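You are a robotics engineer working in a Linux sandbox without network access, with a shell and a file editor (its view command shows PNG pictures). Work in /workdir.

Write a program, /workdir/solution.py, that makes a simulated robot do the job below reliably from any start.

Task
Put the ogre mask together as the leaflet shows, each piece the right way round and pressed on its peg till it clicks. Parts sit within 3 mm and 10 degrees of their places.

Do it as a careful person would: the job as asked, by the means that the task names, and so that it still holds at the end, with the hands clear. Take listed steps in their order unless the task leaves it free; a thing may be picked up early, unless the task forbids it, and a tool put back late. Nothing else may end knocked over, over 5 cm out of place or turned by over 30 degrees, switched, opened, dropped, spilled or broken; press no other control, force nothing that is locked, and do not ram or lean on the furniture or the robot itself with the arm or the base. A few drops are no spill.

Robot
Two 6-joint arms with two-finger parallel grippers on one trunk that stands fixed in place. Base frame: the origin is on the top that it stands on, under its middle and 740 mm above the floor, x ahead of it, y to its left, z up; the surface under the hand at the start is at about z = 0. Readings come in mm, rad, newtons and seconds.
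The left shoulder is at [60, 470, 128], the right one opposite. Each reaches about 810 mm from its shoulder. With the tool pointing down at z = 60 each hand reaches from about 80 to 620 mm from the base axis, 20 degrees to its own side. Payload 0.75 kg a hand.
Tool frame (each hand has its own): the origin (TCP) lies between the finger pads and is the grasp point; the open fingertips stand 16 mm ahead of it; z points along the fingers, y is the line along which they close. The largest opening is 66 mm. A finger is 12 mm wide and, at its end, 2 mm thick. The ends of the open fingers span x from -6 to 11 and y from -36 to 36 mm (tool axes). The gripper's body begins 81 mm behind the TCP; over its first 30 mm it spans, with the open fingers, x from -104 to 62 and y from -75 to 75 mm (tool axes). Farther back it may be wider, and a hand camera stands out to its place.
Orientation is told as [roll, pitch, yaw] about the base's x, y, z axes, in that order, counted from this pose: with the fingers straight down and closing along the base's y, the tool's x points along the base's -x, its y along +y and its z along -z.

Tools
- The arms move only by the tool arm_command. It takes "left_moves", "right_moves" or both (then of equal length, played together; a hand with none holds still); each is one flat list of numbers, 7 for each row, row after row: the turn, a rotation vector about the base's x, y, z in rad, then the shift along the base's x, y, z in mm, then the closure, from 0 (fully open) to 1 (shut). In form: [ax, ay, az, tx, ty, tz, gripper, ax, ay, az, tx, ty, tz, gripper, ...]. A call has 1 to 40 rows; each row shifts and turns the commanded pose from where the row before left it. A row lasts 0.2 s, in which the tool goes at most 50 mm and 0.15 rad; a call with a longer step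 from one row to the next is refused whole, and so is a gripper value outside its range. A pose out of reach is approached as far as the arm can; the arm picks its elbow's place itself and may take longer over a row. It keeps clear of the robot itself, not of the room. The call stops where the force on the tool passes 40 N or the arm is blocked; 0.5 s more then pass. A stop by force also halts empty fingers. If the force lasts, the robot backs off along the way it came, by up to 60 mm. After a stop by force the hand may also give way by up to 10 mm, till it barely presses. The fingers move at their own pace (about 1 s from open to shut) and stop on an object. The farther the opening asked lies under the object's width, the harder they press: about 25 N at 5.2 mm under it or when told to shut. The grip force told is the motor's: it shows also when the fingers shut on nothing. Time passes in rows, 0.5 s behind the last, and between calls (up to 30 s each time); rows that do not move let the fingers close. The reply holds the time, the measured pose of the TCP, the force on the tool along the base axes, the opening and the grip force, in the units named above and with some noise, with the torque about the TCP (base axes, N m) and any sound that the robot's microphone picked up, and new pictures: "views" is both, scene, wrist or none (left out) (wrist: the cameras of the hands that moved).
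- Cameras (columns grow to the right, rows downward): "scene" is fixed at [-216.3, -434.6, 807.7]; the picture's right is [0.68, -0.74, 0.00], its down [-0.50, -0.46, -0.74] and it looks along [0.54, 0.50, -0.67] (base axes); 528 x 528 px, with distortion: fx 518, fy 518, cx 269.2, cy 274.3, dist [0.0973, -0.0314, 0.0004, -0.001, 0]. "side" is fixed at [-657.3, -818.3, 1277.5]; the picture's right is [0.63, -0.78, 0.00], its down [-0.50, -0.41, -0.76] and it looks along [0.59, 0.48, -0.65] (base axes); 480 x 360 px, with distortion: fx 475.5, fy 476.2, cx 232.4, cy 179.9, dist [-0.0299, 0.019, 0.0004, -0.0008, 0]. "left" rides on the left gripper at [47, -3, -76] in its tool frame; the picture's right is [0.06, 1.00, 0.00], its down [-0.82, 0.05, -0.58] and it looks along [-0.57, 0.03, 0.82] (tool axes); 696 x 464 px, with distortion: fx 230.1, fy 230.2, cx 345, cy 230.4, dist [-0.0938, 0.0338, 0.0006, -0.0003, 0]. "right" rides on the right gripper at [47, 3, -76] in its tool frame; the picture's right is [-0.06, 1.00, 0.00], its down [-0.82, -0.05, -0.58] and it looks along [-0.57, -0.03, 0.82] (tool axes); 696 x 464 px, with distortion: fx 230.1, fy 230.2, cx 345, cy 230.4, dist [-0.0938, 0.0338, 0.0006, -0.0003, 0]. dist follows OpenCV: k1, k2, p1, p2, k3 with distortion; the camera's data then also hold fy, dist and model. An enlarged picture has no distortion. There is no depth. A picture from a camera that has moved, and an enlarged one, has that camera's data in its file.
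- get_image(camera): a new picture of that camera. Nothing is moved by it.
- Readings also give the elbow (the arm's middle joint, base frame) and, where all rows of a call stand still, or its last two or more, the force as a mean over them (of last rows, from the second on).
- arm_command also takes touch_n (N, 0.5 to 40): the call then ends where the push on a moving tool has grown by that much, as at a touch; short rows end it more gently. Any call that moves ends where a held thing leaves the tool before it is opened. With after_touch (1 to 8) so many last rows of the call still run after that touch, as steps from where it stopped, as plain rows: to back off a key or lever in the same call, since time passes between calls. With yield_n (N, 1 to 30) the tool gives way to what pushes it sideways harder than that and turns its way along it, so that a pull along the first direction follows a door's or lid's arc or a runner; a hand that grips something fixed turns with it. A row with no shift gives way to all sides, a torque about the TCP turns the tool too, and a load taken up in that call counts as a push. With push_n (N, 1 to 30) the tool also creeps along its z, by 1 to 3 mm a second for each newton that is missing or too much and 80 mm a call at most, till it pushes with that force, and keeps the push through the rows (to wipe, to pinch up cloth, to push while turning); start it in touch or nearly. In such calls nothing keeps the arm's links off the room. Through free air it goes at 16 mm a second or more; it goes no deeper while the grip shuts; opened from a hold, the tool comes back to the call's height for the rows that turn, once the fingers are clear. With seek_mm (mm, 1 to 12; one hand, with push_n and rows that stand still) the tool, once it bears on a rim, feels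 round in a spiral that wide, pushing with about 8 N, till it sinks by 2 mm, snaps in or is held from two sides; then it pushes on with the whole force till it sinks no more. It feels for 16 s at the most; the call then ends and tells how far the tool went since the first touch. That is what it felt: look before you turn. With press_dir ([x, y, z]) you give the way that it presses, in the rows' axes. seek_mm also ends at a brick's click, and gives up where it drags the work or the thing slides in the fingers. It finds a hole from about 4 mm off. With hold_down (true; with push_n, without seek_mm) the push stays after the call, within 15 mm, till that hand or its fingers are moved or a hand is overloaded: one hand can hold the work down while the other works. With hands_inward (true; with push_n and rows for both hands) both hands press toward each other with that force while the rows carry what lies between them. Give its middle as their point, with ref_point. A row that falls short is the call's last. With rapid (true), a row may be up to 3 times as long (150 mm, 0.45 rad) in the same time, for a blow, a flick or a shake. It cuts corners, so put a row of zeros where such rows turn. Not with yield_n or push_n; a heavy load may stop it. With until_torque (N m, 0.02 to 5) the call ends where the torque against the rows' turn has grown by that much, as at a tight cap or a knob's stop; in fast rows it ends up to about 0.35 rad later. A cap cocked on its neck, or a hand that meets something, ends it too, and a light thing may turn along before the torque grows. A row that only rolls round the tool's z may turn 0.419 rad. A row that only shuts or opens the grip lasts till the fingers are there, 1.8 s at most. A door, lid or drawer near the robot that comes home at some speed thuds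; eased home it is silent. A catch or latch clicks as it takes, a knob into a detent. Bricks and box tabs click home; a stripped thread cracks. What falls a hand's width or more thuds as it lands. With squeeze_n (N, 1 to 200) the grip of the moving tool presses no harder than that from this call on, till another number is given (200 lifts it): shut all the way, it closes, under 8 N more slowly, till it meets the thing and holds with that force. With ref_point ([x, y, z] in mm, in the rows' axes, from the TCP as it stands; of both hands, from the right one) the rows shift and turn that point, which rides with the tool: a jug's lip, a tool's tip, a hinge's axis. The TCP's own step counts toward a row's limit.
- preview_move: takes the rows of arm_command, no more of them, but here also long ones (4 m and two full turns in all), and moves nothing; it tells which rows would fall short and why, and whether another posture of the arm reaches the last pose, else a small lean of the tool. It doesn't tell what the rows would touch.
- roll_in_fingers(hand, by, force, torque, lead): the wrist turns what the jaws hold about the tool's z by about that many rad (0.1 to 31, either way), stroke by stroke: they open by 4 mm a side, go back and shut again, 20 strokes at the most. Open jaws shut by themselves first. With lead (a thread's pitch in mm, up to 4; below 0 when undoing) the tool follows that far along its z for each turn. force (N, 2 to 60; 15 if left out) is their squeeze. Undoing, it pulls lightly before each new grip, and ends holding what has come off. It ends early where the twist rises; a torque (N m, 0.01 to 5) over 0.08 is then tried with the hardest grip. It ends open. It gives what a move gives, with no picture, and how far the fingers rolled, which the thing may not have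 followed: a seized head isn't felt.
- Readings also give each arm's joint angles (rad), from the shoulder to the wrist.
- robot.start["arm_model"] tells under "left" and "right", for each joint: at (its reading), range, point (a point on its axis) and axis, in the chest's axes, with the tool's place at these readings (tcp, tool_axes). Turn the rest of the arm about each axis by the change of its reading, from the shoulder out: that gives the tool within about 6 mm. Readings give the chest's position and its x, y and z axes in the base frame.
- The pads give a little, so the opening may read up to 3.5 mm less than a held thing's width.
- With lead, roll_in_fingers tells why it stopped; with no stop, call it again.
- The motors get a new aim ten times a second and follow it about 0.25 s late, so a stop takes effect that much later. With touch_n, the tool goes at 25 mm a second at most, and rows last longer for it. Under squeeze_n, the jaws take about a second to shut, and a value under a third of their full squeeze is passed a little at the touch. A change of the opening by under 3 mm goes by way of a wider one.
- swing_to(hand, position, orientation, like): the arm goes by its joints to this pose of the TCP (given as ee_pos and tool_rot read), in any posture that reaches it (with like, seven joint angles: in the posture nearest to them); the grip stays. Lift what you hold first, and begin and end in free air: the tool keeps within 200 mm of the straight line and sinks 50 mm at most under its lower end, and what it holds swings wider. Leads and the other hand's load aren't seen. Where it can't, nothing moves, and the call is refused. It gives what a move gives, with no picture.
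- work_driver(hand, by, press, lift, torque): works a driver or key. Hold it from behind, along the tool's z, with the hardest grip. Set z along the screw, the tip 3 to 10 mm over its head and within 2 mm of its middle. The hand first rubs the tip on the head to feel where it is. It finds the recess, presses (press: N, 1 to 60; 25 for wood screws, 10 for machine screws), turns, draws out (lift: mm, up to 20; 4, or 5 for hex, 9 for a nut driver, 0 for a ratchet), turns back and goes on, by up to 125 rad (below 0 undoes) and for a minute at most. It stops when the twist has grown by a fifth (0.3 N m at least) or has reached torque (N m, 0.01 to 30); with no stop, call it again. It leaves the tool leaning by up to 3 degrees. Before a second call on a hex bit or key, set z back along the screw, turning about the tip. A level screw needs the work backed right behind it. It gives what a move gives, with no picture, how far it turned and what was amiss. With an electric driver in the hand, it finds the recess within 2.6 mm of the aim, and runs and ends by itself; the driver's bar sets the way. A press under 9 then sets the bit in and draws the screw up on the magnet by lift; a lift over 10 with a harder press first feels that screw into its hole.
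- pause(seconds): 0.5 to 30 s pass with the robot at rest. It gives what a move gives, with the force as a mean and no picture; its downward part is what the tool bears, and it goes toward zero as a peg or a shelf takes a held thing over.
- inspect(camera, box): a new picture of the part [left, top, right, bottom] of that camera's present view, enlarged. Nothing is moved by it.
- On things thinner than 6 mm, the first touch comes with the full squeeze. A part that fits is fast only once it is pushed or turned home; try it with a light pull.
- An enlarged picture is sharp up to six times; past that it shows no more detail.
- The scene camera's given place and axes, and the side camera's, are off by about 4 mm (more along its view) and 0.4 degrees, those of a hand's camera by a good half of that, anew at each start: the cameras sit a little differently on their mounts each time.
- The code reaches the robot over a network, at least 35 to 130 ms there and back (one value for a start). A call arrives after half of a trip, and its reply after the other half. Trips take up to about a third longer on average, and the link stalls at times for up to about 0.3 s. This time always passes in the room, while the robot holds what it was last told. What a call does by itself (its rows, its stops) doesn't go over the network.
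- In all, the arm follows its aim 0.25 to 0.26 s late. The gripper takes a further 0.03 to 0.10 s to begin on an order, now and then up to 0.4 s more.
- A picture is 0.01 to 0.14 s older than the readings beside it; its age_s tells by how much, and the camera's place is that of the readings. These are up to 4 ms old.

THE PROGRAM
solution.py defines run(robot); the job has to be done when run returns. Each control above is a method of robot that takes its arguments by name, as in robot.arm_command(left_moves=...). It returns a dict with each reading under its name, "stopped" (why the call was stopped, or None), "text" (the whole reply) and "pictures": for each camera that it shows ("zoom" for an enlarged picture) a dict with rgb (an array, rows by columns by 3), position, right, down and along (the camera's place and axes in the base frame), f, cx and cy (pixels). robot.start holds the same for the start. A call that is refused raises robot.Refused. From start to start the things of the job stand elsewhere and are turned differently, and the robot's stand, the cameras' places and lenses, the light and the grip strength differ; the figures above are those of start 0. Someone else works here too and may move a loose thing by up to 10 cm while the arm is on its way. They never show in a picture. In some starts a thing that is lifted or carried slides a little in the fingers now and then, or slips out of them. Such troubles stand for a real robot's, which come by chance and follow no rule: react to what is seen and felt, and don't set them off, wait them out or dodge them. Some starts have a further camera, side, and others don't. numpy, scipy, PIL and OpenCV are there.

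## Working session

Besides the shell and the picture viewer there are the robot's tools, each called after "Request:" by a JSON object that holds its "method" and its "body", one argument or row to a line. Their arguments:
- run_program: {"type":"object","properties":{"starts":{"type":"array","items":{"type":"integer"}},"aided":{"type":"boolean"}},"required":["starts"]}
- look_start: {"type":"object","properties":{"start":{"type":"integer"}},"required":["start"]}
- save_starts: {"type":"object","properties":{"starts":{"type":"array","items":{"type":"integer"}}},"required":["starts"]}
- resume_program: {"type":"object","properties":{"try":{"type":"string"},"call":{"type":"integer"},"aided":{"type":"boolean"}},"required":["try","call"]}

Start 0 reads:
clock: 0.0
left_ee_pos: [312.7, 278.0, 285.1]
left_tool_rot: [0.009, 0.01, -0.002]
left_ft_force: [0.6, 0.0, -0.7]
left_wrist_torque: [-0.02, -0.04, 0.01]
left_grip_width: 65.7
left_gripper_force: 0.0
left_joint angles: [0.651, -0.115, 0.0, 1.511, 0.0, 1.759, 0.648]
left_elbow: [80.8, 453.9, 432.2]
right_ee_pos: [394.4, -469.1, 203.4]
right_tool_rot: [0.002, 0.019, 0.005]
right_ft_force: [0.2, -0.4, -0.3]
right_wrist_torque: [0.01, -0.02, -0.02]
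right_grip_width: 66.1
right_gripper_force: 0.1
right_joint angles: [0.002, -0.066, 0.0, 1.731, 0.002, 1.496, -0.005]
right_elbow: [100.7, -468.9, 428.2]
chest position: [0.1, -0.3, 127.9]
chest axes: [[1.0, 0.0, 0.0], [0.0, 1.0, 0.0], [0.0, 0.0, 1.0]]
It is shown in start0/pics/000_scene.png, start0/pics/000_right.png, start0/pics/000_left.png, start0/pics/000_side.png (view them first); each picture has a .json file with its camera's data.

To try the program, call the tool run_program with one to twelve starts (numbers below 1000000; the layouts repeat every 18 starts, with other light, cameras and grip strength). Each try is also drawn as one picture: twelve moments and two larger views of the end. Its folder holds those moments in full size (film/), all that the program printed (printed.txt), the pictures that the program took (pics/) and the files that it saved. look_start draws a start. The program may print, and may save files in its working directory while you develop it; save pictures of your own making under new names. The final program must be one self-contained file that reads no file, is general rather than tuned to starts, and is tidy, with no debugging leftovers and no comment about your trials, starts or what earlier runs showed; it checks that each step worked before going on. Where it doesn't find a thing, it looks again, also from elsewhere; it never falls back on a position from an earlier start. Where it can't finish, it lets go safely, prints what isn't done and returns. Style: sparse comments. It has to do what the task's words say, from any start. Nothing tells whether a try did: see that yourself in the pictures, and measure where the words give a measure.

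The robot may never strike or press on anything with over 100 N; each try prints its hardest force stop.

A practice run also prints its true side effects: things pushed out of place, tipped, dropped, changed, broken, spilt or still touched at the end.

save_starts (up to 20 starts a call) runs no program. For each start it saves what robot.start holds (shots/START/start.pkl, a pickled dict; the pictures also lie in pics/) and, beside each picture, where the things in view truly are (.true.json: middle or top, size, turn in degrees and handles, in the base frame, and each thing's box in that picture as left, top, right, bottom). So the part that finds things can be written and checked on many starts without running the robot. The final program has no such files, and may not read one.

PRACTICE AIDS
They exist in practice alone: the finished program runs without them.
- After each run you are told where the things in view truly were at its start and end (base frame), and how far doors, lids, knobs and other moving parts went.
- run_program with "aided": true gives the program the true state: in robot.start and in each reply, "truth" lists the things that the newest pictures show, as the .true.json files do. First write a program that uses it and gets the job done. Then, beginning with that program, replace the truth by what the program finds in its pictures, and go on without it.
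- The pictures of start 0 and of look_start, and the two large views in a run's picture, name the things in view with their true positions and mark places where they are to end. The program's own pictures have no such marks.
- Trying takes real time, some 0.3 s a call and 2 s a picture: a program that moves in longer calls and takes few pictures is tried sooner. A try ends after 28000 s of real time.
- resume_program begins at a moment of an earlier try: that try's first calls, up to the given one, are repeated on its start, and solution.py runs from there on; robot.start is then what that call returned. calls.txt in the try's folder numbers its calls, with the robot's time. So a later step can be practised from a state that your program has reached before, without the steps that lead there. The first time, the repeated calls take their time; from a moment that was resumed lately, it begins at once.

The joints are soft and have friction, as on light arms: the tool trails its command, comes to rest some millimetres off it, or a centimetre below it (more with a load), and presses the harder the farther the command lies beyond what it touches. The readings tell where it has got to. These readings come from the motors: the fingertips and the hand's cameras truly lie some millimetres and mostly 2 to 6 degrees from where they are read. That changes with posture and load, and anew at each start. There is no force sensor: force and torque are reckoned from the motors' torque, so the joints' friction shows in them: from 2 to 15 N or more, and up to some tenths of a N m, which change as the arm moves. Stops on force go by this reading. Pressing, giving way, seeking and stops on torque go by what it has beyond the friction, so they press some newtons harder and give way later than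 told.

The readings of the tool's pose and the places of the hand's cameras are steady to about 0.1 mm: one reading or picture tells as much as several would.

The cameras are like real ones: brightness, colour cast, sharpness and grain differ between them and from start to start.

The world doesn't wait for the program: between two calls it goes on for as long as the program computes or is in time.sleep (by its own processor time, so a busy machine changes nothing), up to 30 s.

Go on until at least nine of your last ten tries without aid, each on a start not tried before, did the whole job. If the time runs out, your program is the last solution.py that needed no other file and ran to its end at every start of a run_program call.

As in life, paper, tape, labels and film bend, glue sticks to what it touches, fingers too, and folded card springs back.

```bash
cd /workdir; ls -laR . | head -50; cat start0/pics/*.json; nproc; python3 -V; pip list 2>/dev/null
```

```text
.:
total 16
drwxr-xr-x  4 agent agent 4096 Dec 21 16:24 .
drwxr-xr-x 22 root  root  4096 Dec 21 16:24 ..
drwxr-xr-x  2 agent agent 4096 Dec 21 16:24 pics
drwxr-xr-x  3 agent agent 4096 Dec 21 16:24 start0

./pics:
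total 8
drwxr-xr-x 2 agent agent 4096 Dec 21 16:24 .
drwxr-xr-x 4 agent agent 4096 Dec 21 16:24 ..

./start0:
total 12
drwxr-xr-x 3 agent agent 4096 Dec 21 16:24 .
drwxr-xr-x 4 agent agent 4096 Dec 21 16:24 ..
drwxr-xr-x 2 agent agent 4096 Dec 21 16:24 pics

./start0/pics:
total 1456
drwxr-xr-x 2 agent agent   4096 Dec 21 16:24 .
drwxr-xr-x 3 agent agent   4096 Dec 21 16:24 ..
-rw-r--r-- 1 agent agent    271 Jan  1  1970 000_left.json
-rw-r--r-- 1 agent agent 403351 Jan  1  1970 000_left.png
-rw-r--r-- 1 agent agent    276 Jan  1  1970 000_right.json
-rw-r--r-- 1 agent agent 367446 Jan  1  1970 000_right.png
-rw-r--r-- 1 agent agent    274 Jan  1  1970 000_scene.json
-rw-r--r-- 1 agent agent 409914 Jan  1  1970 000_scene.png
-rw-r--r-- 1 agent agent    276 Jan  1  1970 000_side.json
-rw-r--r-- 1 agent agent 275645 Jan  1  1970 000_side.png
{"position": [265.4, 275.7, 361.2], "right": [-0.0588, 0.9983, 0.0079], "down": [0.823, 0.044, 0.5663], "along": [0.565, 0.0397, -0.8242], "f": 230.1, "cx": 345.0, "cy": 230.4, "fy": 230.2, "dist": [-0.0938, 0.0338, 0.0006, -0.0003, 0], "model": "radial", "age_s": 0.105}{"position": [347.9, -467.5, 280.6], "right": [0.0536, 0.9985, -0.0004], "down": [0.828, -0.0442, 0.5591], "along": [0.5583, -0.0303, -0.8291], "f": 230.1, "cx": 345.0, "cy": 230.4, "fy": 230.2, "dist": [-0.0938, 0.0338, 0.0006, -0.0003, 0], "model": "radial", "age_s": 0.084}{"position": [-216.3, -434.6, 807.7], "right": [0.6777, -0.7353, 0.0], "down": [-0.4956, -0.4568, -0.7387], "along": [0.5432, 0.5006, -0.674], "f": 518.0, "cx": 269.2, "cy": 274.3, "fy": 518.0, "dist": [0.0973, -0.0314, 0.0004, -0.001, 0], "model": "radial", "age_s": 0.094}{"position": [-657.3, -818.3, 1277.5], "right": [0.6316, -0.7753, 0.0], "down": [-0.5021, -0.4091, -0.7619], "along": [0.5907, 0.4812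, -0.6477], "f": 475.5, "cx": 232.4, "cy": 179.9, "fy": 476.2, "dist": [-0.0299, 0.019, 0.0004, -0.0008, 0], "model": "radial", "age_s": 0.102}2
Python 3.13.15
```

View /workdir/start0/pics/000_scene.png

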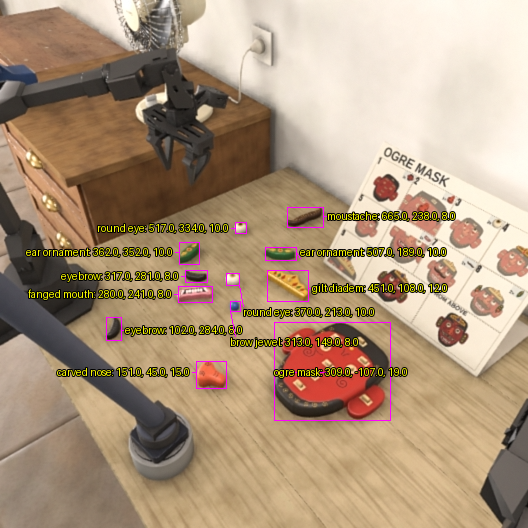

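View /workdir/start0/pics/000_right.png

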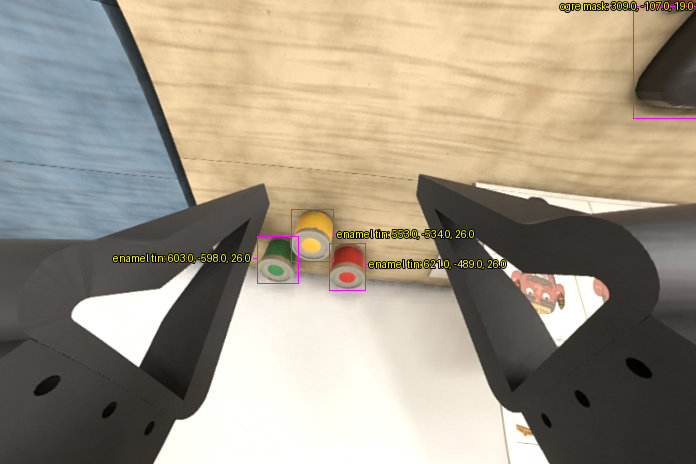

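View /workdir/start0/pics/000_left.png

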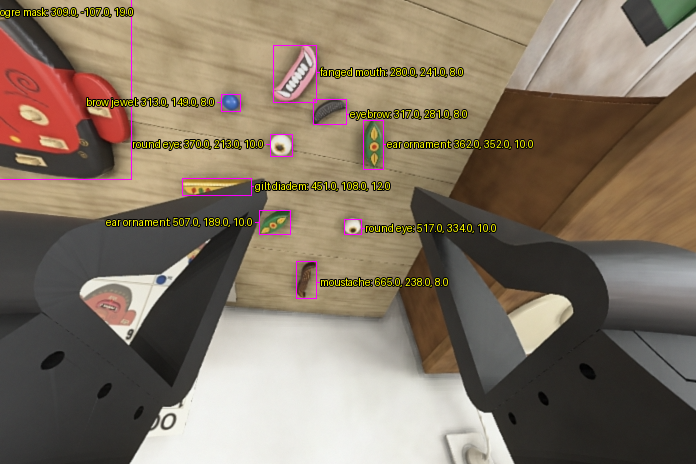

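View /workdir/start0/pics/000_side.png

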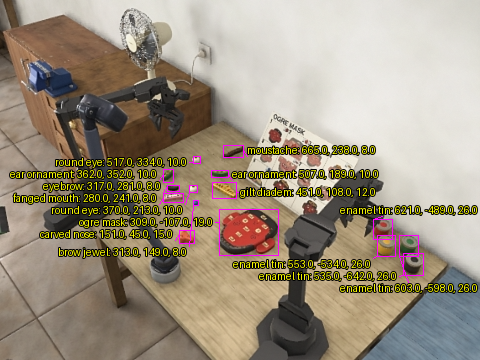

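Request:
{"method": "save_starts", "body": {
  "starts": [0,1,2,3,4,5,6,7,8,9,10,11,12,13,14,15,16,17]
}}

```text
shots/0: start.pkl, pics/000_scene.true.json, pics/000_right.true.json, pics/000_left.true.json, pics/000_side.true.json
shots/1: start.pkl, pics/000_scene.true.json, pics/000_right.true.json, pics/000_left.true.json, pics/000_side.true.json
shots/2: start.pkl, pics/000_scene.true.json, pics/000_right.true.json, pics/000_left.true.json, pics/000_side.true.json
shots/3: start.pkl, pics/000_scene.true.json, pics/000_right.true.json, pics/000_left.true.json, pics/000_side.true.json
shots/4: start.pkl, pics/000_scene.true.json, pics/000_right.true.json, pics/000_left.true.json, pics/000_side.true.json
shots/5: start.pkl, pics/000_scene.true.json, pics/000_right.true.json, pics/000_left.true.json, pics/000_side.true.json
shots/6: start.pkl, pics/000_scene.true.json, pics/000_right.true.json, pics/000_left.true.json, pics/000_side.true.json
shots/7: start.pkl, pics/000_scene.true.json, pics/000_right.true.json, pics/000_left.true.json, pics/000_side.true.json
shots/8: start.pkl, pics/000_scene.true.json, pics/000_right.true.json, pics/000_left.true.json, pics/000_side.true.json
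shots/9: start.pkl, pics/000_scene.true.json, pics/000_right.true.json, pics/000_left.true.json, pics/000_side.true.json
shots/10: start.pkl, pics/000_scene.true.json, pics/000_right.true.json, pics/000_left.true.json, pics/000_side.true.json
shots/11: start.pkl, pics/000_scene.true.json, pics/000_right.true.json, pics/000_left.true.json, pics/000_side.true.json
shots/12: start.pkl, pics/000_scene.true.json, pics/000_right.true.json, pics/000_left.true.json, pics/000_side.true.json
shots/13: start.pkl, pics/000_scene.true.json, pics/000_right.true.json, pics/000_left.true.json, pics/000_side.true.json
shots/14: start.pkl, pics/000_scene.true.json, pics/000_right.true.json, pics/000_left.true.json, pics/000_side.true.json
shots/15: start.pkl, pics/000_scene.true.json, pics/000_right.true.json, pics/000_left.true.json, pics/000_side.true.json
shots/16: start.pkl, pics/000_scene.true.json, pics/000_right.true.json, pics/000_left.true.json, pics/000_side.true.json
shots/17: start.pkl, pics/000_scene.true.json, pics/000_right.true.json, pics/000_left.true.json, pics/000_side.true.json
```

```bash
cd /workdir; ls shots/0 shots/0/pics; cat shots/0/pics/000_scene.true.json; echo; python3 -c "
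import pickle
d=pickle.load(open('shots/0/start.pkl','rb'))
for k,v in d.items():
    if k=='pictures':
        for c,p in v.items(): print(c,{a:(b if a!='rgb' else b.shape) for a,b in p.items()})
    else: print(k,v)
"; python3 -c "import cv2,scipy,numpy,PIL;print(cv2.__version__,scipy.__version__,numpy.__version__,PIL.__version__)"; python3 -c "import matplotlib"; python3 -c "import sklearn"; python3 -c "import torch"; free -g
```

```text
shots/0:
pics
start.pkl

shots/0/pics:
000_left.json
000_left.png
000_left.true.json
000_right.json
000_right.png
000_right.true.json
000_scene.json
000_scene.png
000_scene.true.json
000_side.json
000_side.png
000_side.true.json
{"time_s": 0.0, "things": [{"name": "ogre mask", "centre": [309.0, -107.0, 19.0], "size": [222.0, 222.0, 38.0], "yaw": -99.0, "tilt": 0, "foot_top_z": [0.0, 38.0], "box": [274, 322, 390, 420]}, {"name": "carved nose", "centre": [151.0, 45.0, 15.0], "size": [43.0, 52.0, 30.0], "yaw": -160.0, "tilt": 0, "foot_top_z": [0.0, 30.0], "box": [196, 361, 226, 388]}, {"name": "round eye", "centre": [370.0, 213.0, 10.0], "size": [30.0, 30.0, 19.0], "yaw": 22.0, "tilt": 0, "foot_top_z": [0.0, 19.0], "box": [226, 273, 239, 285]}, {"name": "round eye", "centre": [517.0, 334.0, 10.0], "size": [30.0, 30.0, 19.0], "yaw": -64.0, "tilt": 0, "foot_top_z": [0.0, 19.0], "box": [235, 222, 246, 233]}, {"name": "gilt diadem", "centre": [451.0, 108.0, 12.0], "size": [114.0, 45.0, 23.0], "yaw": -90.0, "tilt": 0, "foot_top_z": [0.0, 23.0], "box": [267, 270, 308, 301]}, {"name": "eyebrow", "centre": [102.0, 284.0, 8.0], "size": [51.0, 19.0, 15.0], "yaw": -143.0, "tilt": 0, "foot_top_z": [0.0, 15.0], "box": [106, 317, 121, 340]}, {"name": "eyebrow", "centre": [317.0, 281.0, 8.0], "size": [51.0, 19.0, 15.0], "yaw": 120.0, "tilt": 0, "foot_top_z":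 [0.0, 15.0], "box": [185, 270, 207, 282]}, {"name": "fanged mouth", "centre": [280.0, 241.0, 8.0], "size": [74.0, 29.0, 15.0], "yaw": 141.0, "tilt": 0, "foot_top_z": [0.0, 15.0], "box": [178, 286, 212, 302]}, {"name": "moustache", "centre": [665.0, 238.0, 8.0], "size": [108.0, 25.0, 15.0], "yaw": -15.0, "tilt": 0, "foot_top_z": [0.0, 15.0], "box": [287, 207, 323, 227]}, {"name": "ear ornament", "centre": [362.0, 352.0, 10.0], "size": [26.0, 72.0, 20.0], "yaw": 98.0, "tilt": 0, "foot_top_z": [0.0, 20.0], "box": [179, 242, 199, 264]}, {"name": "ear ornament", "centre": [507.0, 189.0, 10.0], "size": [26.0, 72.0, 20.0], "yaw": 36.0, "tilt": 0, "foot_top_z": [0.0, 20.0], "box": [265, 247, 296, 260]}, {"name": "brow jewel", "centre": [313.0, 149.0, 8.0], "size": [20.0, 20.0, 16.0], "yaw": -17.0, "tilt": 0, "foot_top_z": [0.0, 16.0], "box": [230, 301, 240, 311]}, {"name": "enamel tin", "centre": [553.0, -534.0, 26.0], "size": [55.0, 55.0, 52.0], "yaw": -99.0, "tilt": 0, "foot_top_z": [0.0, 52.0]}, {"name": "enamel tin", "centre": [535.0, -642.0, 26.0], "size": [55.0, 55.0, 52.0], "yaw": -99.0, "tilt": 0, "foot_top_z": [0.0, 52.0]}, {"name": "enamel tin", "centre": [621.0, -489.0, 26.0], "size": [55.0, 55.0, 52.0], "yaw": -99.0, "tilt": 0, "foot_top_z": [0.0, 52.0]}, {"name": "enamel tin", "centre": [603.0, -598.0, 26.0], "size": [55.0, 55.0, 52.0], "yaw": -99.0, "tilt": 0, "foot_top_z": [0.0, 52.0]}]}
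stopped None
text clock: 0.0
left_ee_pos: [312.7, 278.0, 285.1]
left_tool_rot: [0.009, 0.01, -0.002]
left_ft_force: [0.6, 0.0, -0.7]
left_wrist_torque: [-0.02, -0.04, 0.01]
left_grip_width: 65.7
left_gripper_force: 0.0
left_joint angles: [0.651, -0.115, 0.0, 1.511, 0.0, 1.759, 0.648]
left_elbow: [80.8, 453.9, 432.2]
right_ee_pos: [394.4, -469.1, 203.4]
right_tool_rot: [0.002, 0.019, 0.005]
right_ft_force: [0.2, -0.4, -0.3]
right_wrist_torque: [0.01, -0.02, -0.02]
right_grip_width: 66.1
right_gripper_force: 0.1
right_joint angles: [0.002, -0.066, 0.0, 1.731, 0.002, 1.496, -0.005]
right_elbow: [100.7, -468.9, 428.2]
chest position: [0.1, -0.3, 127.9]
chest axes: [[1.0, 0.0, 0.0], [0.0, 1.0, 0.0], [0.0, 0.0, 1.0]]
clock 0.0
left_ee_pos [312.7, 278.0, 285.1]
left_tool_rot [0.009, 0.01, -0.002]
left_ft_force [0.6, 0.0, -0.7]
left_wrist_torque [-0.02, -0.04, 0.01]
left_grip_width 65.7
left_gripper_force 0.0
left_joint angles [0.651, -0.115, 0.0, 1.511, 0.0, 1.759, 0.648]
left_elbow [80.8, 453.9, 432.2]
right_ee_pos [394.4, -469.1, 203.4]
right_tool_rot [0.002, 0.019, 0.005]
right_ft_force [0.2, -0.4, -0.3]
right_wrist_torque [0.01, -0.02, -0.02]
right_grip_width 66.1
right_gripper_force 0.1
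right_joint angles [0.002, -0.066, 0.0, 1.731, 0.002, 1.496, -0.005]
right_elbow [100.7, -468.9, 428.2]
chest position [0.1, -0.3, 127.9]
chest axes [[1.0, 0.0, 0.0], [0.0, 1.0, 0.0], [0.0, 0.0, 1.0]]
scene {'position': array([-216.3, -434.6,  807.7]), 'right': array([ 0.6777, -0.7353,  0.    ]), 'down': array([-0.4956, -0.4568, -0.7387]), 'along': array([ 0.5432,  0.5006, -0.674 ]), 'f': 518.0, 'cx': 269.2, 'cy': 274.3, 'fy': 518.0, 'dist': array([ 0.0973, -0.0314,  0.0004, -0.001 ,  0.    ]), 'model': 'radial', 'age_s': 0.094, 'rgb': (528, 528, 3)}
right {'position': array([ 347.9, -467.5,  280.6]), 'right': array([ 5.360e-02,  9.985e-01, -4.000e-04]), 'down': array([ 0.828 , -0.0442,  0.5591]), 'along': array([ 0.5583, -0.0303, -0.8291]), 'f': 230.1, 'cx': 345.0, 'cy': 230.4, 'fy': 230.2, 'dist': array([-0.0938,  0.0338,  0.0006, -0.0003,  0.    ]), 'model': 'radial', 'age_s': 0.084, 'rgb': (464, 696, 3)}
left {'position': array([265.4, 275.7, 361.2]), 'right': array([-0.0588,  0.9983,  0.0079]), 'down': array([0.823 , 0.044 , 0.5663]), 'along': array([ 0.565 ,  0.0397, -0.8242]), 'f': 230.1, 'cx': 345.0, 'cy': 230.4, 'fy': 230.2, 'dist': array([-0.0938,  0.0338,  0.0006, -0.0003,  0.    ]), 'model': 'radial', 'age_s': 0.105, 'rgb': (464, 696, 3)}
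side {'position': array([-657.3, -818.3, 1277.5]), 'right': array([ 0.6316, -0.7753,  0.    ]), 'down': array([-0.5021, -0.4091, -0.7619]), 'along': array([ 0.5907,  0.4812, -0.6477]), 'f': 475.5, 'cx': 232.4, 'cy': 179.9, 'fy': 476.2, 'dist': array([-0.0299,  0.019 ,  0.0004, -0.0008,  0.    ]), 'model': 'radial', 'age_s': 0.102, 'rgb': (360, 480, 3)}
arm_model {'left': {'at': [0.65031, -0.11537, 0.0, 1.51215, 0.00017, 1.75894, 0.64787], 'range': [[-3.05433, 3.05433], [-1.81514, 1.22173], [0.0, 0.0], [0.03491, 3.10669], [-3.05433, 3.05433], [-1.8326, 2.19911], [-3.05433, 3.05433]], 'point': [[60.0, 470.0, -48.0], [60.0, 470.0, 0.0], [60.0, 470.0, 0.0], [79.6, 455.1, 304.9], [236.4, 335.9, 339.5], [314.7, 276.2, 356.9], [313.6, 277.1, 252.1]], 'axis': [[0.0, 0.0, -1.0], [0.6054, 0.7959, 0.0], [0.0, 0.0, 0.0], [0.6054, 0.7959, 0.0], [-0.7839, 0.5962, -0.1732], [0.6054, 0.7959, -0.0001], [0.0112, -0.0084, 0.9999]], 'slides': [False, False, False, False, False, False, False], 'tcp': [312.6, 277.9, 157.1], 'tool_axes': [[-0.9999, 0.0016, 0.0104], [0.0017, 1.0, 0.0084], [-0.0104, 0.0084, -0.9999]]}, 'right': {'at': [0.00175, -0.0665, 0.0, 1.73137, 0.00175, 1.49592, -0.00454], 'range': [[-3.05433, 3.05433], [-1.81514, 1.22173], [0.0, 0.0], [0.03491, 3.10669], [-3.05433, 3.05433], [-1.8326, 2.19911], [-3.05433, 3.05433]], 'point': [[60.0, -470.0, -48.0], [60.0, -470.0, 0.0], [60.0, -470.0, 0.0], [99.5, -469.9, 303.3], [298.6, -469.6, 284.5], [398.2, -469.4, 275.1], [396.2, -469.2, 170.4]], 'axis': [[0.0, 0.0, 1.0], [-0.0018, 1.0, 0.0], [0.0, 0.0, 0.0], [-0.0018, 1.0, 0.0], [0.9956, 0.0018, -0.094], [-0.0016, 1.0, 0.0018], [-0.0194, 0.0018, -0.9998]], 'slides': [False, False, False, False, False, False, False], 'tcp': [394.4, -469.0, 75.4], 'tool_axes': [[-0.9998, -0.0054, 0.0185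], [-0.0054, 1.0, 0.0019], [-0.0186, 0.0018, -0.9998]]}}
4.12.0 1.16.1 2.3.5 12.3.0
               total        used        free      shared  buff/cache   available
Mem:               3           0           3           0           0           3
Swap:              0           0           0Traceback (most recent call last):
  File "<string>", line 1, in <module>
    import matplotlib
ModuleNotFoundError: No module named 'matplotlib'
Traceback (most recent call last):
  File "<string>", line 1, in <module>
    import sklearn
ModuleNotFoundError: No module named 'sklearn'
Traceback (most recent call last):
  File "<string>", line 1, in <module>
    import torch
ModuleNotFoundError: No module named 'torch'
```

```bash
cd /workdir; mkdir -p v; python3 -c "
import pickle,cv2,numpy as np
ims=[pickle.load(open(f'shots/{i}/start.pkl','rb'))['pictures']['scene']['rgb'] for i in range(18)]
for k in range(3):
    m=np.vstack([np.hstack(ims[k*6+r*3:k*6+r*3+3]) for r in range(2)])
    cv2.imwrite(f'v/sc{k}.png',m[...,::-1])
"
```

```text
(no output)
```

View /workdir/v/sc0.png

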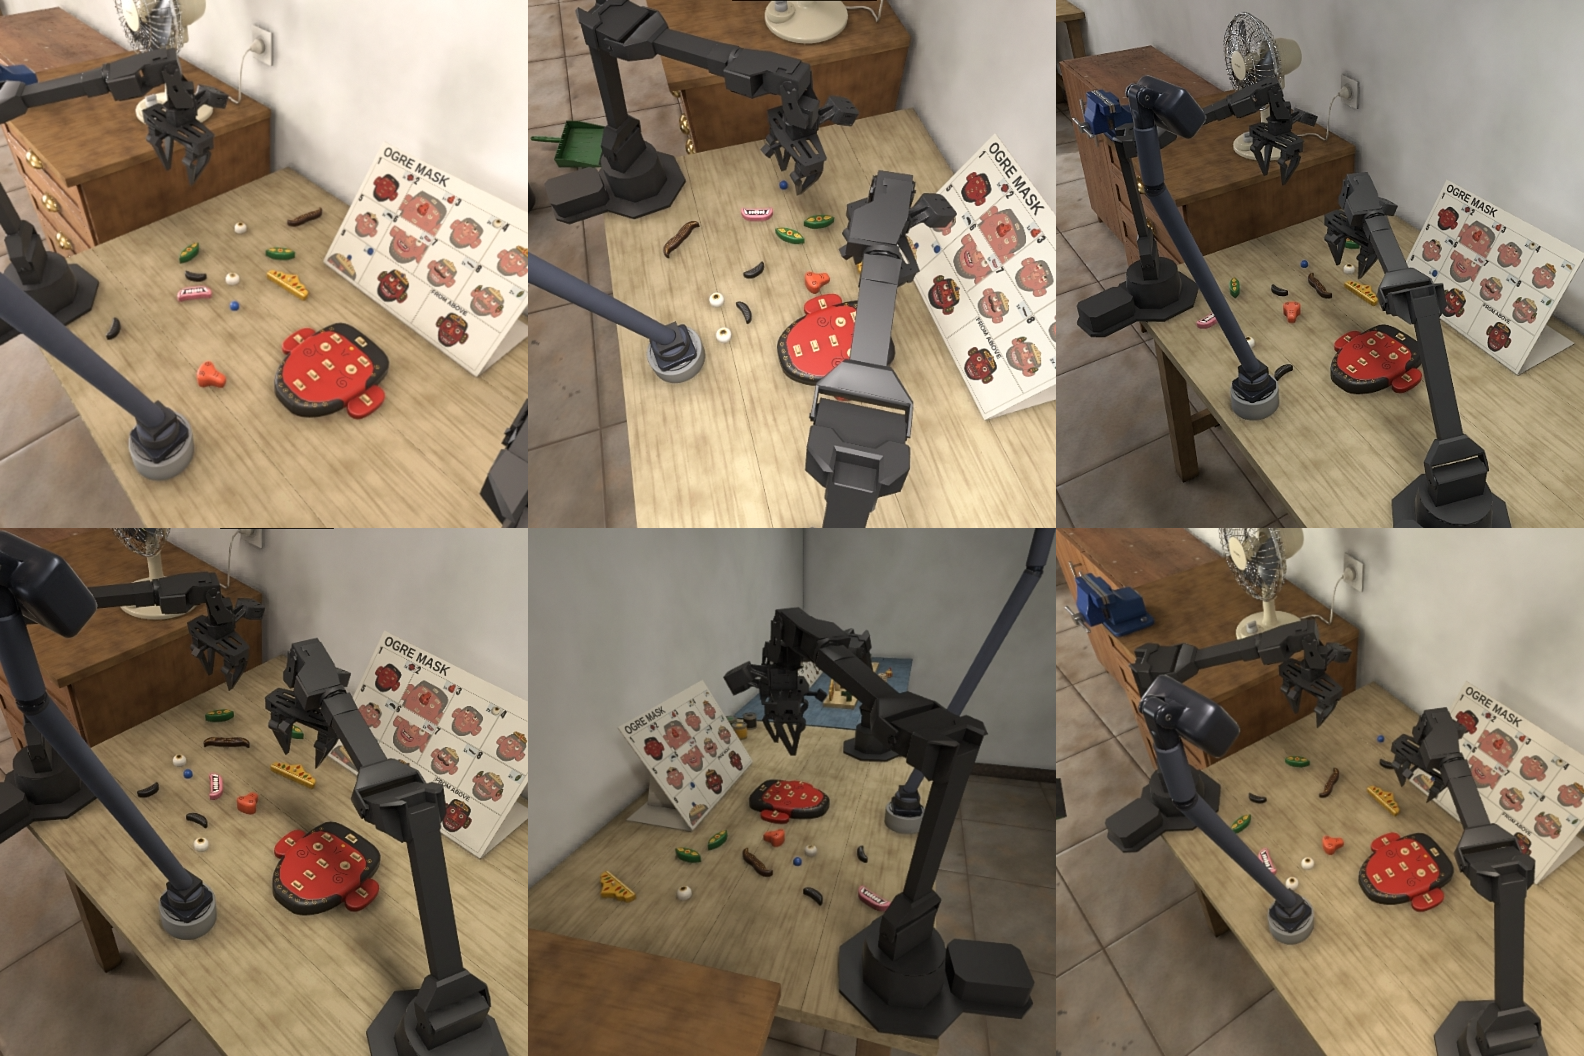

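View /workdir/v/sc1.png

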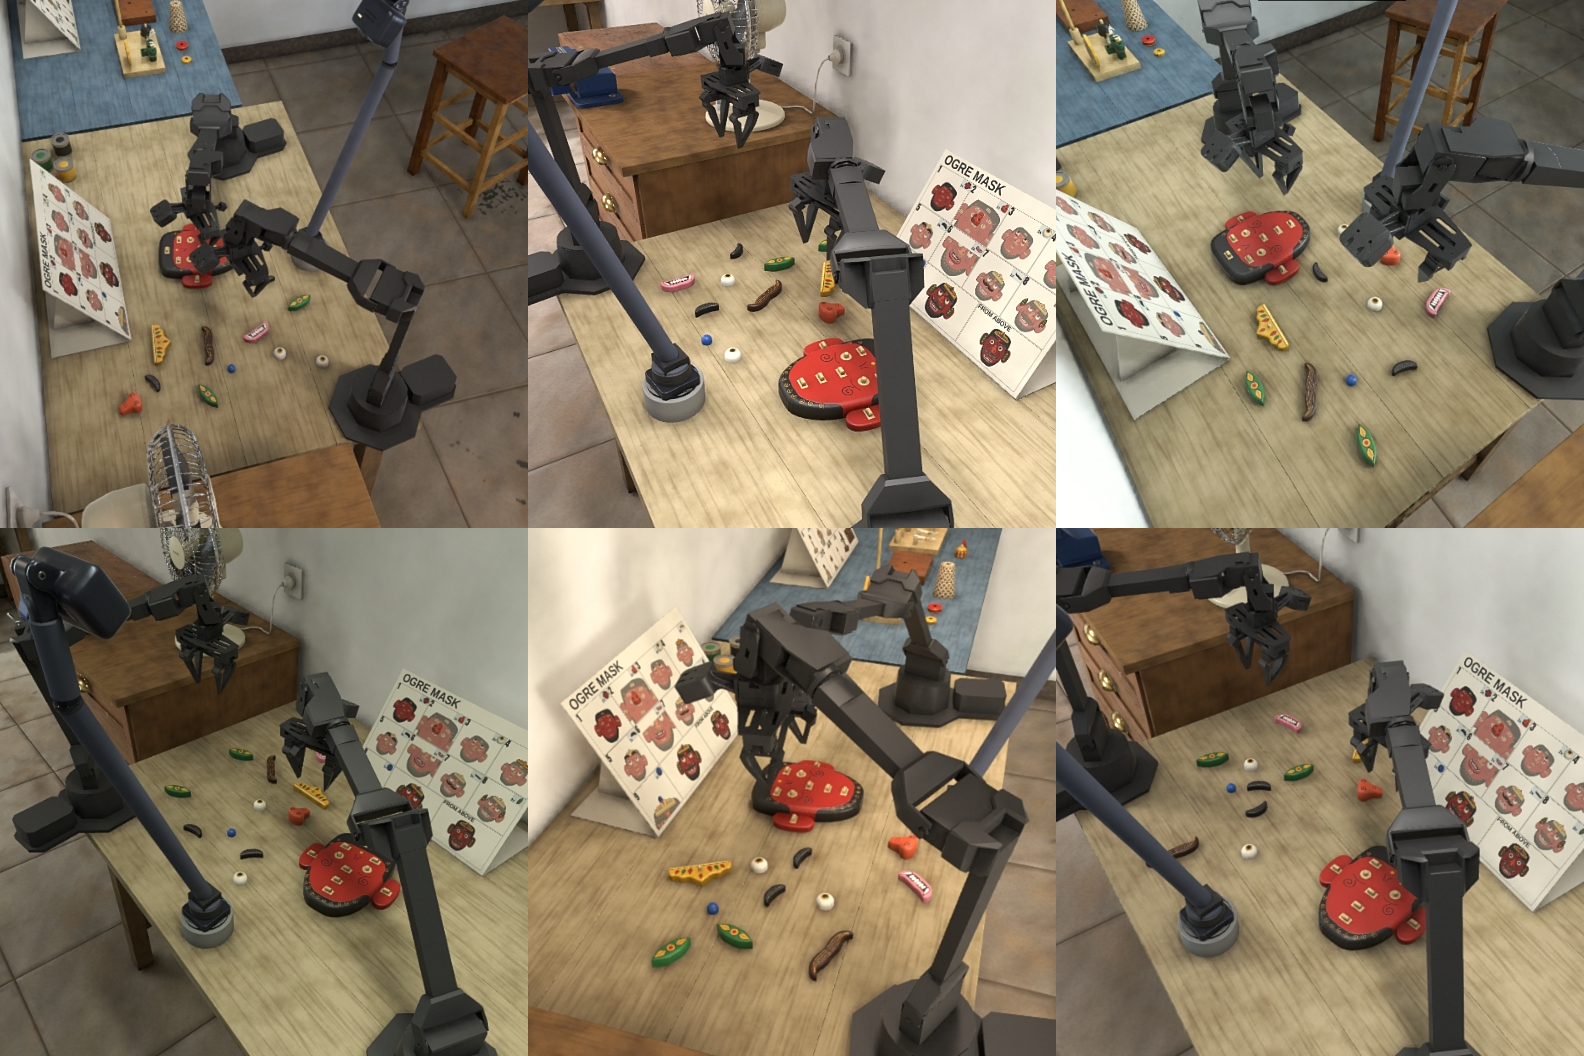

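View /workdir/v/sc2.png

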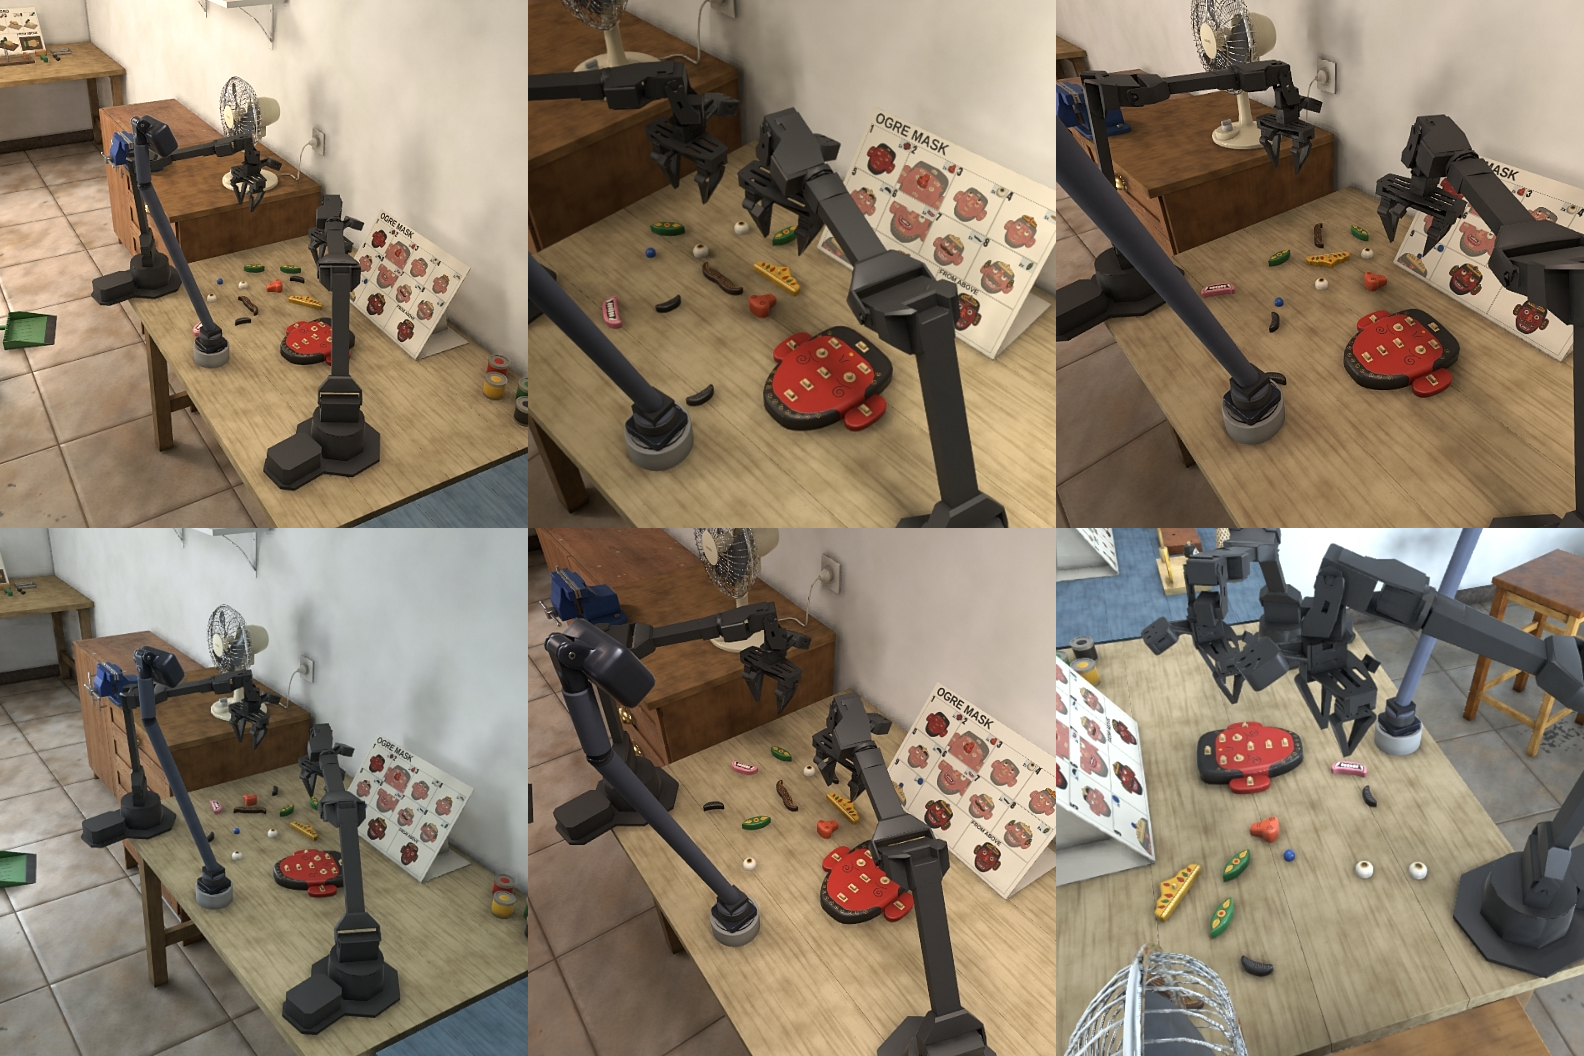

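```bash
cd /workdir; cat > lst.py <<'E'
import json,glob,pickle,numpy as np
from collections import defaultdict
R=defaultdict(list)
for i in range(18):
    d=pickle.load(open(f'shots/{i}/start.pkl','rb'))
    T={}
    for f in glob.glob(f'shots/{i}/pics/*.true.json'):
        for t in json.load(open(f))['things']:
            T[(t['name'],tuple(t['centre']))]=t
    print(i,d['left_ee_pos'],d['right_ee_pos'],list(d['pictures']),d['arm_model']['left']['point'][1],d['arm_model']['right']['point'][1],d['chest position'] if 'chest position' in d else '', d['pictures']['left']['f'],d['pictures']['left']['rgb'].shape,d['pictures']['scene']['position'])
    for k,t in T.items(): R[k[0]].append((i,*t['centre'],t['yaw'],*t['size'],t['tilt']))
for k,v in R.items():
    print(k,len(v))
    if k=='enamel tin': continue
    print('  '+' | '.join('%d: %d %d %d y%d'%(a[:5]) for a in v)); print('  sizes',set(a[5:] for a in v))
E
python3 lst.py
```

```text
0 [312.7, 278.0, 285.1] [394.4, -469.1, 203.4] ['scene', 'right', 'left', 'side'] [60.0, 470.0, 0.0] [60.0, -470.0, 0.0] [0.1, -0.3, 127.9] 230.1 (464, 696, 3) [-216.3 -434.6  807.7]
1 [319.7, 148.7, 217.3] [338.5, -97.2, 216.6] ['scene', 'right', 'left', 'side'] [60.0, 470.0, 0.0] [60.0, -470.0, 0.0] [-0.1, -0.0, 128.1] 230.1 (464, 696, 3) [  46.6 -430.4  896. ]
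2 [313.8, 276.2, 330.6] [289.1, -1.5, 216.3] ['scene', 'right', 'left', 'side'] [60.0, 470.0, 0.0] [60.0, -470.0, 0.0] [-0.0, -0.0, 128.0] 230.1 (464, 696, 3) [-659.2 -891.8 1088.7]
3 [379.0, 256.5, 218.0] [287.9, -25.1, 216.2] ['scene', 'right', 'left', 'side'] [60.0, 470.0, 0.0] [60.0, -470.0, 0.0] [0.1, -0.1, 128.1] 230.1 (464, 696, 3) [-432.2 -530.7  972.8]
4 [268.7, 230.8, 322.2] [344.1, -78.7, 216.4] ['scene', 'right', 'left', 'side'] [60.0, 470.0, 0.0] [60.0, -470.0, 0.0] [-0.0, 0.0, 128.0] 230.1 (464, 696, 3) [182.6 967.5 638.2]
5 [287.1, 207.2, 305.9] [346.3, -65.8, 216.2] ['scene', 'right', 'left', 'side'] [60.0, 470.0, 0.0] [60.0, -470.0, 0.0] [0.1, 0.0, 128.1] 230.1 (464, 696, 3) [-382.2 -453.  1119.9]
6 [274.5, 223.4, 300.1] [288.7, -8.7, 215.9] ['scene', 'right', 'left', 'side'] [60.0, 470.0, 0.0] [60.0, -470.0, 0.0] [-0.1, 0.0, 127.9] 230.1 (464, 696, 3) [ 625.4 1100.5 1519.3]
7 [313.2, 277.6, 311.4] [288.2, -22.0, 216.4] ['scene', 'right', 'left', 'side'] [60.0, 470.0, 0.0] [60.0, -470.0, 0.0] [-0.1, 0.1, 127.9] 230.1 (464, 696, 3) [-334.3 -769.6  814.1]
8 [310.1, 281.3, 313.1] [283.4, -51.0, 238.5] ['scene', 'right', 'left', 'side'] [60.0, 470.0, 0.0] [60.0, -470.0, 0.0] [0.0, 0.1, 128.0] 230.1 (464, 696, 3) [686.5 514.8 861.2]
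9 [292.1, 300.2, 309.9] [289.0, -5.1, 216.5] ['scene', 'right', 'left', 'side'] [60.0, 470.0, 0.0] [60.0, -470.0, 0.0] [0.2, 0.2, 128.0] 230.1 (464, 696, 3) [-415.3 -579.3  917.1]
10 [299.2, 292.8, 347.4] [288.5, -14.8, 215.8] ['scene', 'right', 'left', 'side'] [60.0, 470.0, 0.0] [60.0, -470.0, 0.0] [-0.1, -0.1, 128.0] 230.1 (464, 696, 3) [ 164.  1057.8  917.4]
11 [329.8, 256.9, 263.8] [346.3, -68.3, 216.8] ['scene', 'right', 'left', 'side'] [60.0, 470.0, 0.0] [60.0, -470.0, 0.0] [0.0, 0.1, 128.2] 230.1 (464, 696, 3) [-276.3 -601.7 1011.9]
12 [318.3, 270.8, 291.2] [344.6, -76.2, 217.1] ['scene', 'right', 'left', 'side'] [60.0, 470.0, 0.0] [60.0, -470.0, 0.0] [0.0, -0.2, 128.0] 230.1 (464, 696, 3) [ -849.9 -1416.2  1243.4]
13 [302.8, 182.2, 239.8] [284.0, -50.7, 253.3] ['scene', 'right', 'left', 'side'] [60.0, 470.0, 0.0] [60.0, -470.0, 0.0] [0.1, -0.0, 127.9] 230.1 (464, 696, 3) [-410.3 -548.7  962.2]
14 [437.5, 336.4, 217.7] [344.2, -76.3, 216.5] ['scene', 'right', 'left', 'side'] [60.0, 470.0, 0.0] [60.0, -470.0, 0.0] [-0.1, -0.1, 128.0] 230.1 (464, 696, 3) [-254.3 -369.3  640.6]Traceback (most recent call last):
  File "/workdir/lst.py", line 11, in <module>
    for k,t in T.items(): R[k[0]].append((i,*t['centre'],t['yaw'],*t['size'],t['tilt']))
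                                                         ~^^^^^^^
KeyError: 'yaw'
```

Request:
{"method": "look_start", "body": {
  "start": 10
}}

```text
clock: 0.0
left_ee_pos: [299.2, 292.8, 347.4]
left_tool_rot: [0.009, 0.009, -0.002]
left_ft_force: [0.1, 0.3, -0.3]
left_wrist_torque: [0.06, 0.01, 0.01]
left_grip_width: 66.0
left_gripper_force: 0.0
left_joint angles: [0.639, -0.122, 0.0, 1.302, -0.002, 1.974, 0.635]
left_elbow: [75.6, 456.3, 433.8]
right_ee_pos: [288.5, -14.8, 215.8]
right_tool_rot: [-0.016, 0.009, 0.003]
right_ft_force: [-0.1, 0.2, 0.3]
right_wrist_torque: [-0.05, -0.01, -0.02]
right_grip_width: 66.1
right_gripper_force: 0.0
right_joint angles: [1.105, 0.621, 0.0, 0.684, 0.002, 1.854, 1.101]
right_elbow: [160.8, -269.1, 337.7]
chest position: [-0.1, -0.1, 128.0]
chest axes: [[1.0, 0.0, 0.0], [0.0, 1.0, 0.0], [0.0, 0.0, 1.0]]
pictures: runs/002_start10/pics/000_scene.png, runs/002_start10/pics/000_right.png, runs/002_start10/pics/000_left.png, runs/002_start10/pics/000_side.png
```

```bash
cd /workdir; sed -i "s/t\['yaw'\]/t.get('yaw',999)/; s/t\['tilt'\]/t.get('tilt',-1)/; s/\*t\['size'\]/*t.get('size',[])/" lst.py; python3 lst.py | tail -n +16; ls runs/*; grep -l '"place\|target' shots/*/pics/*.true.json
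```

```text
15 [327.6, 259.8, 285.5] [350.1, -44.3, 215.8] ['scene', 'right', 'left', 'side'] [60.0, 470.0, 0.0] [60.0, -470.0, 0.0] [-0.0, 0.0, 128.0] 230.1 (464, 696, 3) [ -915.2 -1298.2  1207.4]
16 [335.9, 248.2, 269.5] [288.7, -11.7, 216.6] ['scene', 'right', 'left', 'side'] [60.0, 470.0, 0.0] [60.0, -470.0, 0.0] [-0.2, 0.0, 128.0] 230.1 (464, 696, 3) [-357.9 -568.1 1047.3]
17 [304.1, 288.1, 331.5] [349.3, -49.9, 216.7] ['scene', 'right', 'left', 'side'] [60.0, 470.0, 0.0] [60.0, -470.0, 0.0] [0.0, 0.1, 127.8] 230.1 (464, 696, 3) [570.4 795.1 773.6]
ogre mask 18
  0: 309 -107 19 y-99 | 1: 280 -110 19 y-99 | 2: 272 -91 19 y-91 | 3: 235 -130 19 y-95 | 4: 308 -72 19 y-107 | 5: 275 -103 19 y-110 | 6: 270 -124 19 y-111 | 7: 247 -144 19 y-106 | 8: 280 -110 19 y-99 | 9: 287 -114 19 y-83 | 10: 286 -77 19 y-98 | 11: 255 -143 19 y-84 | 12: 274 -128 19 y-89 | 13: 244 -142 19 y-104 | 14: 276 -107 19 y-110 | 15: 282 -88 19 y-119 | 16: 268 -118 19 y-89 | 17: 305 -94 19 y-108
  sizes {(222.0, 222.0, 38.0, 0)}
carved nose 18
  0: 151 45 15 y-160 | 1: 319 33 15 y-90 | 2: 254 169 15 y137 | 3: 287 99 15 y-78 | 4: 330 110 15 y-110 | 5: 220 71 15 y-115 | 6: 580 238 15 y-82 | 7: 362 16 15 y-96 | 8: 99 108 15 y137 | 9: 363 85 15 y-99 | 10: 96 55 15 y-114 | 11: 445 54 15 y-135 | 12: 362 190 15 y67 | 13: 328 50 15 y-99 | 14: 427 49 15 y-121 | 15: 405 354 15 y-6 | 16: 328 50 15 y-99 | 17: 362 120 15 y-125
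  sizes {(43.0, 52.0, 30.0, 0)}
round eye 36
  0: 370 213 10 y22 | 0: 517 334 10 y-64 | 1: 95 5 10 y-67 | 1: 111 86 10 y-141 | 2: 497 210 10 y62 | 2: 109 160 10 y-30 | 3: 292 313 10 y-12 | 3: 137 99 10 y-122 | 4: 234 150 10 y-152 | 4: 487 318 10 y86 | 5: 73 70 10 y-167 | 5: 138 81 10 y-141 | 6: 204 250 10 y173 | 6: 120 313 10 y64 | 7: 135 31 10 y117 | 7: 259 239 10 y94 | 8: 119 -13 10 y-91 | 8: 220 175 10 y-172 | 9: 127 44 10 y-70 | 9: 324 182 10 y-46 | 10: 351 137 10 y-26 | 10: 223 210 10 y-172 | 11: 158 96 10 y-6 | 11: 308 287 10 y108 | 12: 290 264 10 y-10 | 12: 163 257 10 y-80 | 13: 375 247 10 y-76 | 13: 481 226 10 y-9 | 14: 339 143 10 y-31 | 14: 510 134 10 y-97 | 15: 168 116 10 y91 | 15: 331 143 10 y-178 | 16: 122 100 10 y-4 | 16: 438 227 10 y-18 | 17: 160 325 10 y-117 | 17: 242 282 10 y110
  sizes {(30.0, 30.0, 19.0, 0)}
gilt diadem 18
  0: 451 108 12 y-90 | 1: 445 58 12 y45 | 2: 454 112 12 y-93 | 3: 429 80 12 y-85 | 4: 640 320 12 y-36 | 5: 429 68 12 y-100 | 6: 458 106 12 y75 | 7: 437 106 12 y-133 | 8: 421 67 12 y-104 | 9: 452 116 12 y-94 | 10: 449 177 12 y18 | 11: 543 165 12 y-144 | 12: 400 66 12 y-61 | 13: 412 72 12 y-98 | 14: 421 187 12 y143 | 15: 429 91 12 y-89 | 16: 414 71 12 y-99 | 17: 548 172 12 y-139
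  sizes {(114.0, 45.0, 23.0, 0)}
eyebrow 36
  0: 102 284 8 y-143 | 0: 317 281 8 y120 | 1: 153 35 8 y-86 | 1: 209 116 8 y-169 | 2: 101 30 8 y4 | 2: 295 267 8 y100 | 3: 179 293 8 y166 | 3: 183 152 8 y-82 | 4: 216 300 8 y140 | 4: 114 151 8 y-80 | 5: 196 322 8 y112 | 5: 529 142 8 y110 | 6: 144 34 8 y-161 | 6: 510 200 8 y108 | 7: 169 181 8 y-7 | 7: 340 323 8 y-145 | 8: 248 35 8 y-105 | 8: 288 309 8 y154 | 9: 194 78 8 y-40 | 9: 156 229 8 y-80 | 10: 279 106 8 y-116 | 10: 315 205 8 y-121 | 11: 282 224 8 y-41 | 11: 237 170 8 y175 | 12: 460 189 8 y-56 | 12: 169 93 8 y-17 | 13: 100 4 8 y163 | 13: 226 193 8 y162 | 14: 72 32 8 y-54 | 14: 179 136 8 y-141 | 15: 517 348 8 y-136 | 15: 165 248 8 y-156 | 16: 469 169 8 y58 | 16: 177 301 8 y-37 | 17: 477 368 8 y-46 | 17: 146 129 8 y-101
  sizes {(51.0, 19.0, 15.0, 0)}
fanged mouth 18
  0: 280 241 8 y141 | 1: 275 257 8 y-25 | 2: 100 291 8 y8 | 3: 281 191 8 y43 | 4: 97 300 8 y140 | 5: 73 157 8 y-117 | 6: 231 174 8 y-163 | 7: 171 292 8 y-9 | 8: 125 259 8 y12 | 9: 596 214 8 y-145 | 10: 68 150 8 y-50 | 11: 463 340 8 y102 | 12: 48 137 8 y-154 | 13: 150 265 8 y-128 | 14: 170 310 8 y143 | 15: 294 387 8 y67 | 16: 320 356 8 y-67 | 17: 140 39 8 y-38
  sizes {(74.0, 29.0, 15.0, 0)}
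moustache 18
  0: 665 238 8 y-15 | 1: 93 269 8 y-149 | 2: 384 211 8 y-106 | 3: 408 271 8 y127 | 4: 357 207 8 y133 | 5: 369 214 8 y20 | 6: 355 157 8 y-106 | 7: 292 142 8 y20 | 8: 447 221 8 y-135 | 9: 448 262 8 y-134 | 10: 206 320 8 y61 | 11: 47 188 8 y-9 | 12: 237 154 8 y84 | 13: 333 160 8 y-99 | 14: 495 287 8 y-138 | 15: 365 299 8 y139 | 16: 329 201 8 y-111 | 17: 599 346 8 y121
  sizes {(108.0, 25.0, 15.0, 0)}
ear ornament 36
  0: 362 352 10 y98 | 0: 507 189 10 y36 | 1: 393 174 10 y-107 | 1: 316 167 10 y41 | 2: 587 302 10 y-158 | 2: 221 353 10 y144 | 3: 472 351 10 y50 | 3: 537 177 10 y2 | 4: 464 133 10 y-26 | 4: 518 197 10 y72 | 5: 108 288 10 y90 | 5: 365 336 10 y-146 | 6: 95 134 10 y-81 | 6: 407 289 10 y18 | 7: 381 219 10 y-107 | 7: 526 212 10 y-100 | 8: 515 146 10 y165 | 8: 445 358 10 y154 | 9: 436 365 10 y22 | 9: 217 364 10 y-152 | 10: 361 307 10 y-114 | 10: 454 351 10 y137 | 11: 370 197 10 y-105 | 11: 254 353 10 y67 | 12: 478 251 10 y-136 | 12: 381 329 10 y53 | 13: 512 133 10 y-106 | 13: 386 346 10 y31 | 14: 348 290 10 y85 | 14: 573 206 10 y-11 | 15: 456 217 10 y-83 | 15: 560 198 10 y-28 | 16: 214 182 10 y63 | 16: 428 326 10 y10 | 17: 493 264 10 y135 | 17: 436 175 10 y120
  sizes {(26.0, 72.0, 20.0, 0)}
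brow jewel 18
  0: 313 149 8 y-17 | 1: 369 312 8 y42 | 2: 428 313 8 y-178 | 3: 272 267 8 y43 | 4: 262 193 8 y-134 | 5: 599 222 8 y68 | 6: 329 241 8 y-136 | 7: 121 98 8 y-85 | 8: 377 258 8 y85 | 9: 211 160 8 y-43 | 10: 411 250 8 y-17 | 11: 235 259 8 y111 | 12: 242 331 8 y-77 | 13: 313 325 8 y-20 | 14: 230 174 8 y137 | 15: 253 227 8 y-48 | 16: 582 198 8 y56 | 17: 345 194 8 y128
  sizes {(20.0, 20.0, 16.0, 0)}
enamel tin 4
leaflet 17
  1: 583 -159 133 y-99 | 2: 596 -143 133 y-99 | 3: 583 -159 133 y-99 | 4: 597 -132 133 y-101 | 5: 583 -159 133 y-99 | 6: 583 -159 133 y-99 | 7: 583 -159 133 y-99 | 8: 579 -156 133 y-97 | 9: 619 -124 133 y-99 | 10: 601 -142 133 y-103 | 11: 583 -159 133 y-99 | 12: 583 -159 133 y-99 | 13: 583 -159 133 y-99 | 14: 583 -159 133 y-99 | 15: 619 -124 133 y-99 | 16: 583 -159 133 y-99 | 17: 619 -124 133 y-99
  sizes {(420.0, 193.0, 265.0, 0)}
desk fan speed dial 1
  14: 539 679 202 y999
  sizes {(-1,)}
desk fan 1
  14: 608 667 355 y-99
  sizes {(268.0, 220.0, 399.0, 0)}
desk fan vanes 1
  14: 567 674 420 y999
  sizes {(-1,)}
pics
```

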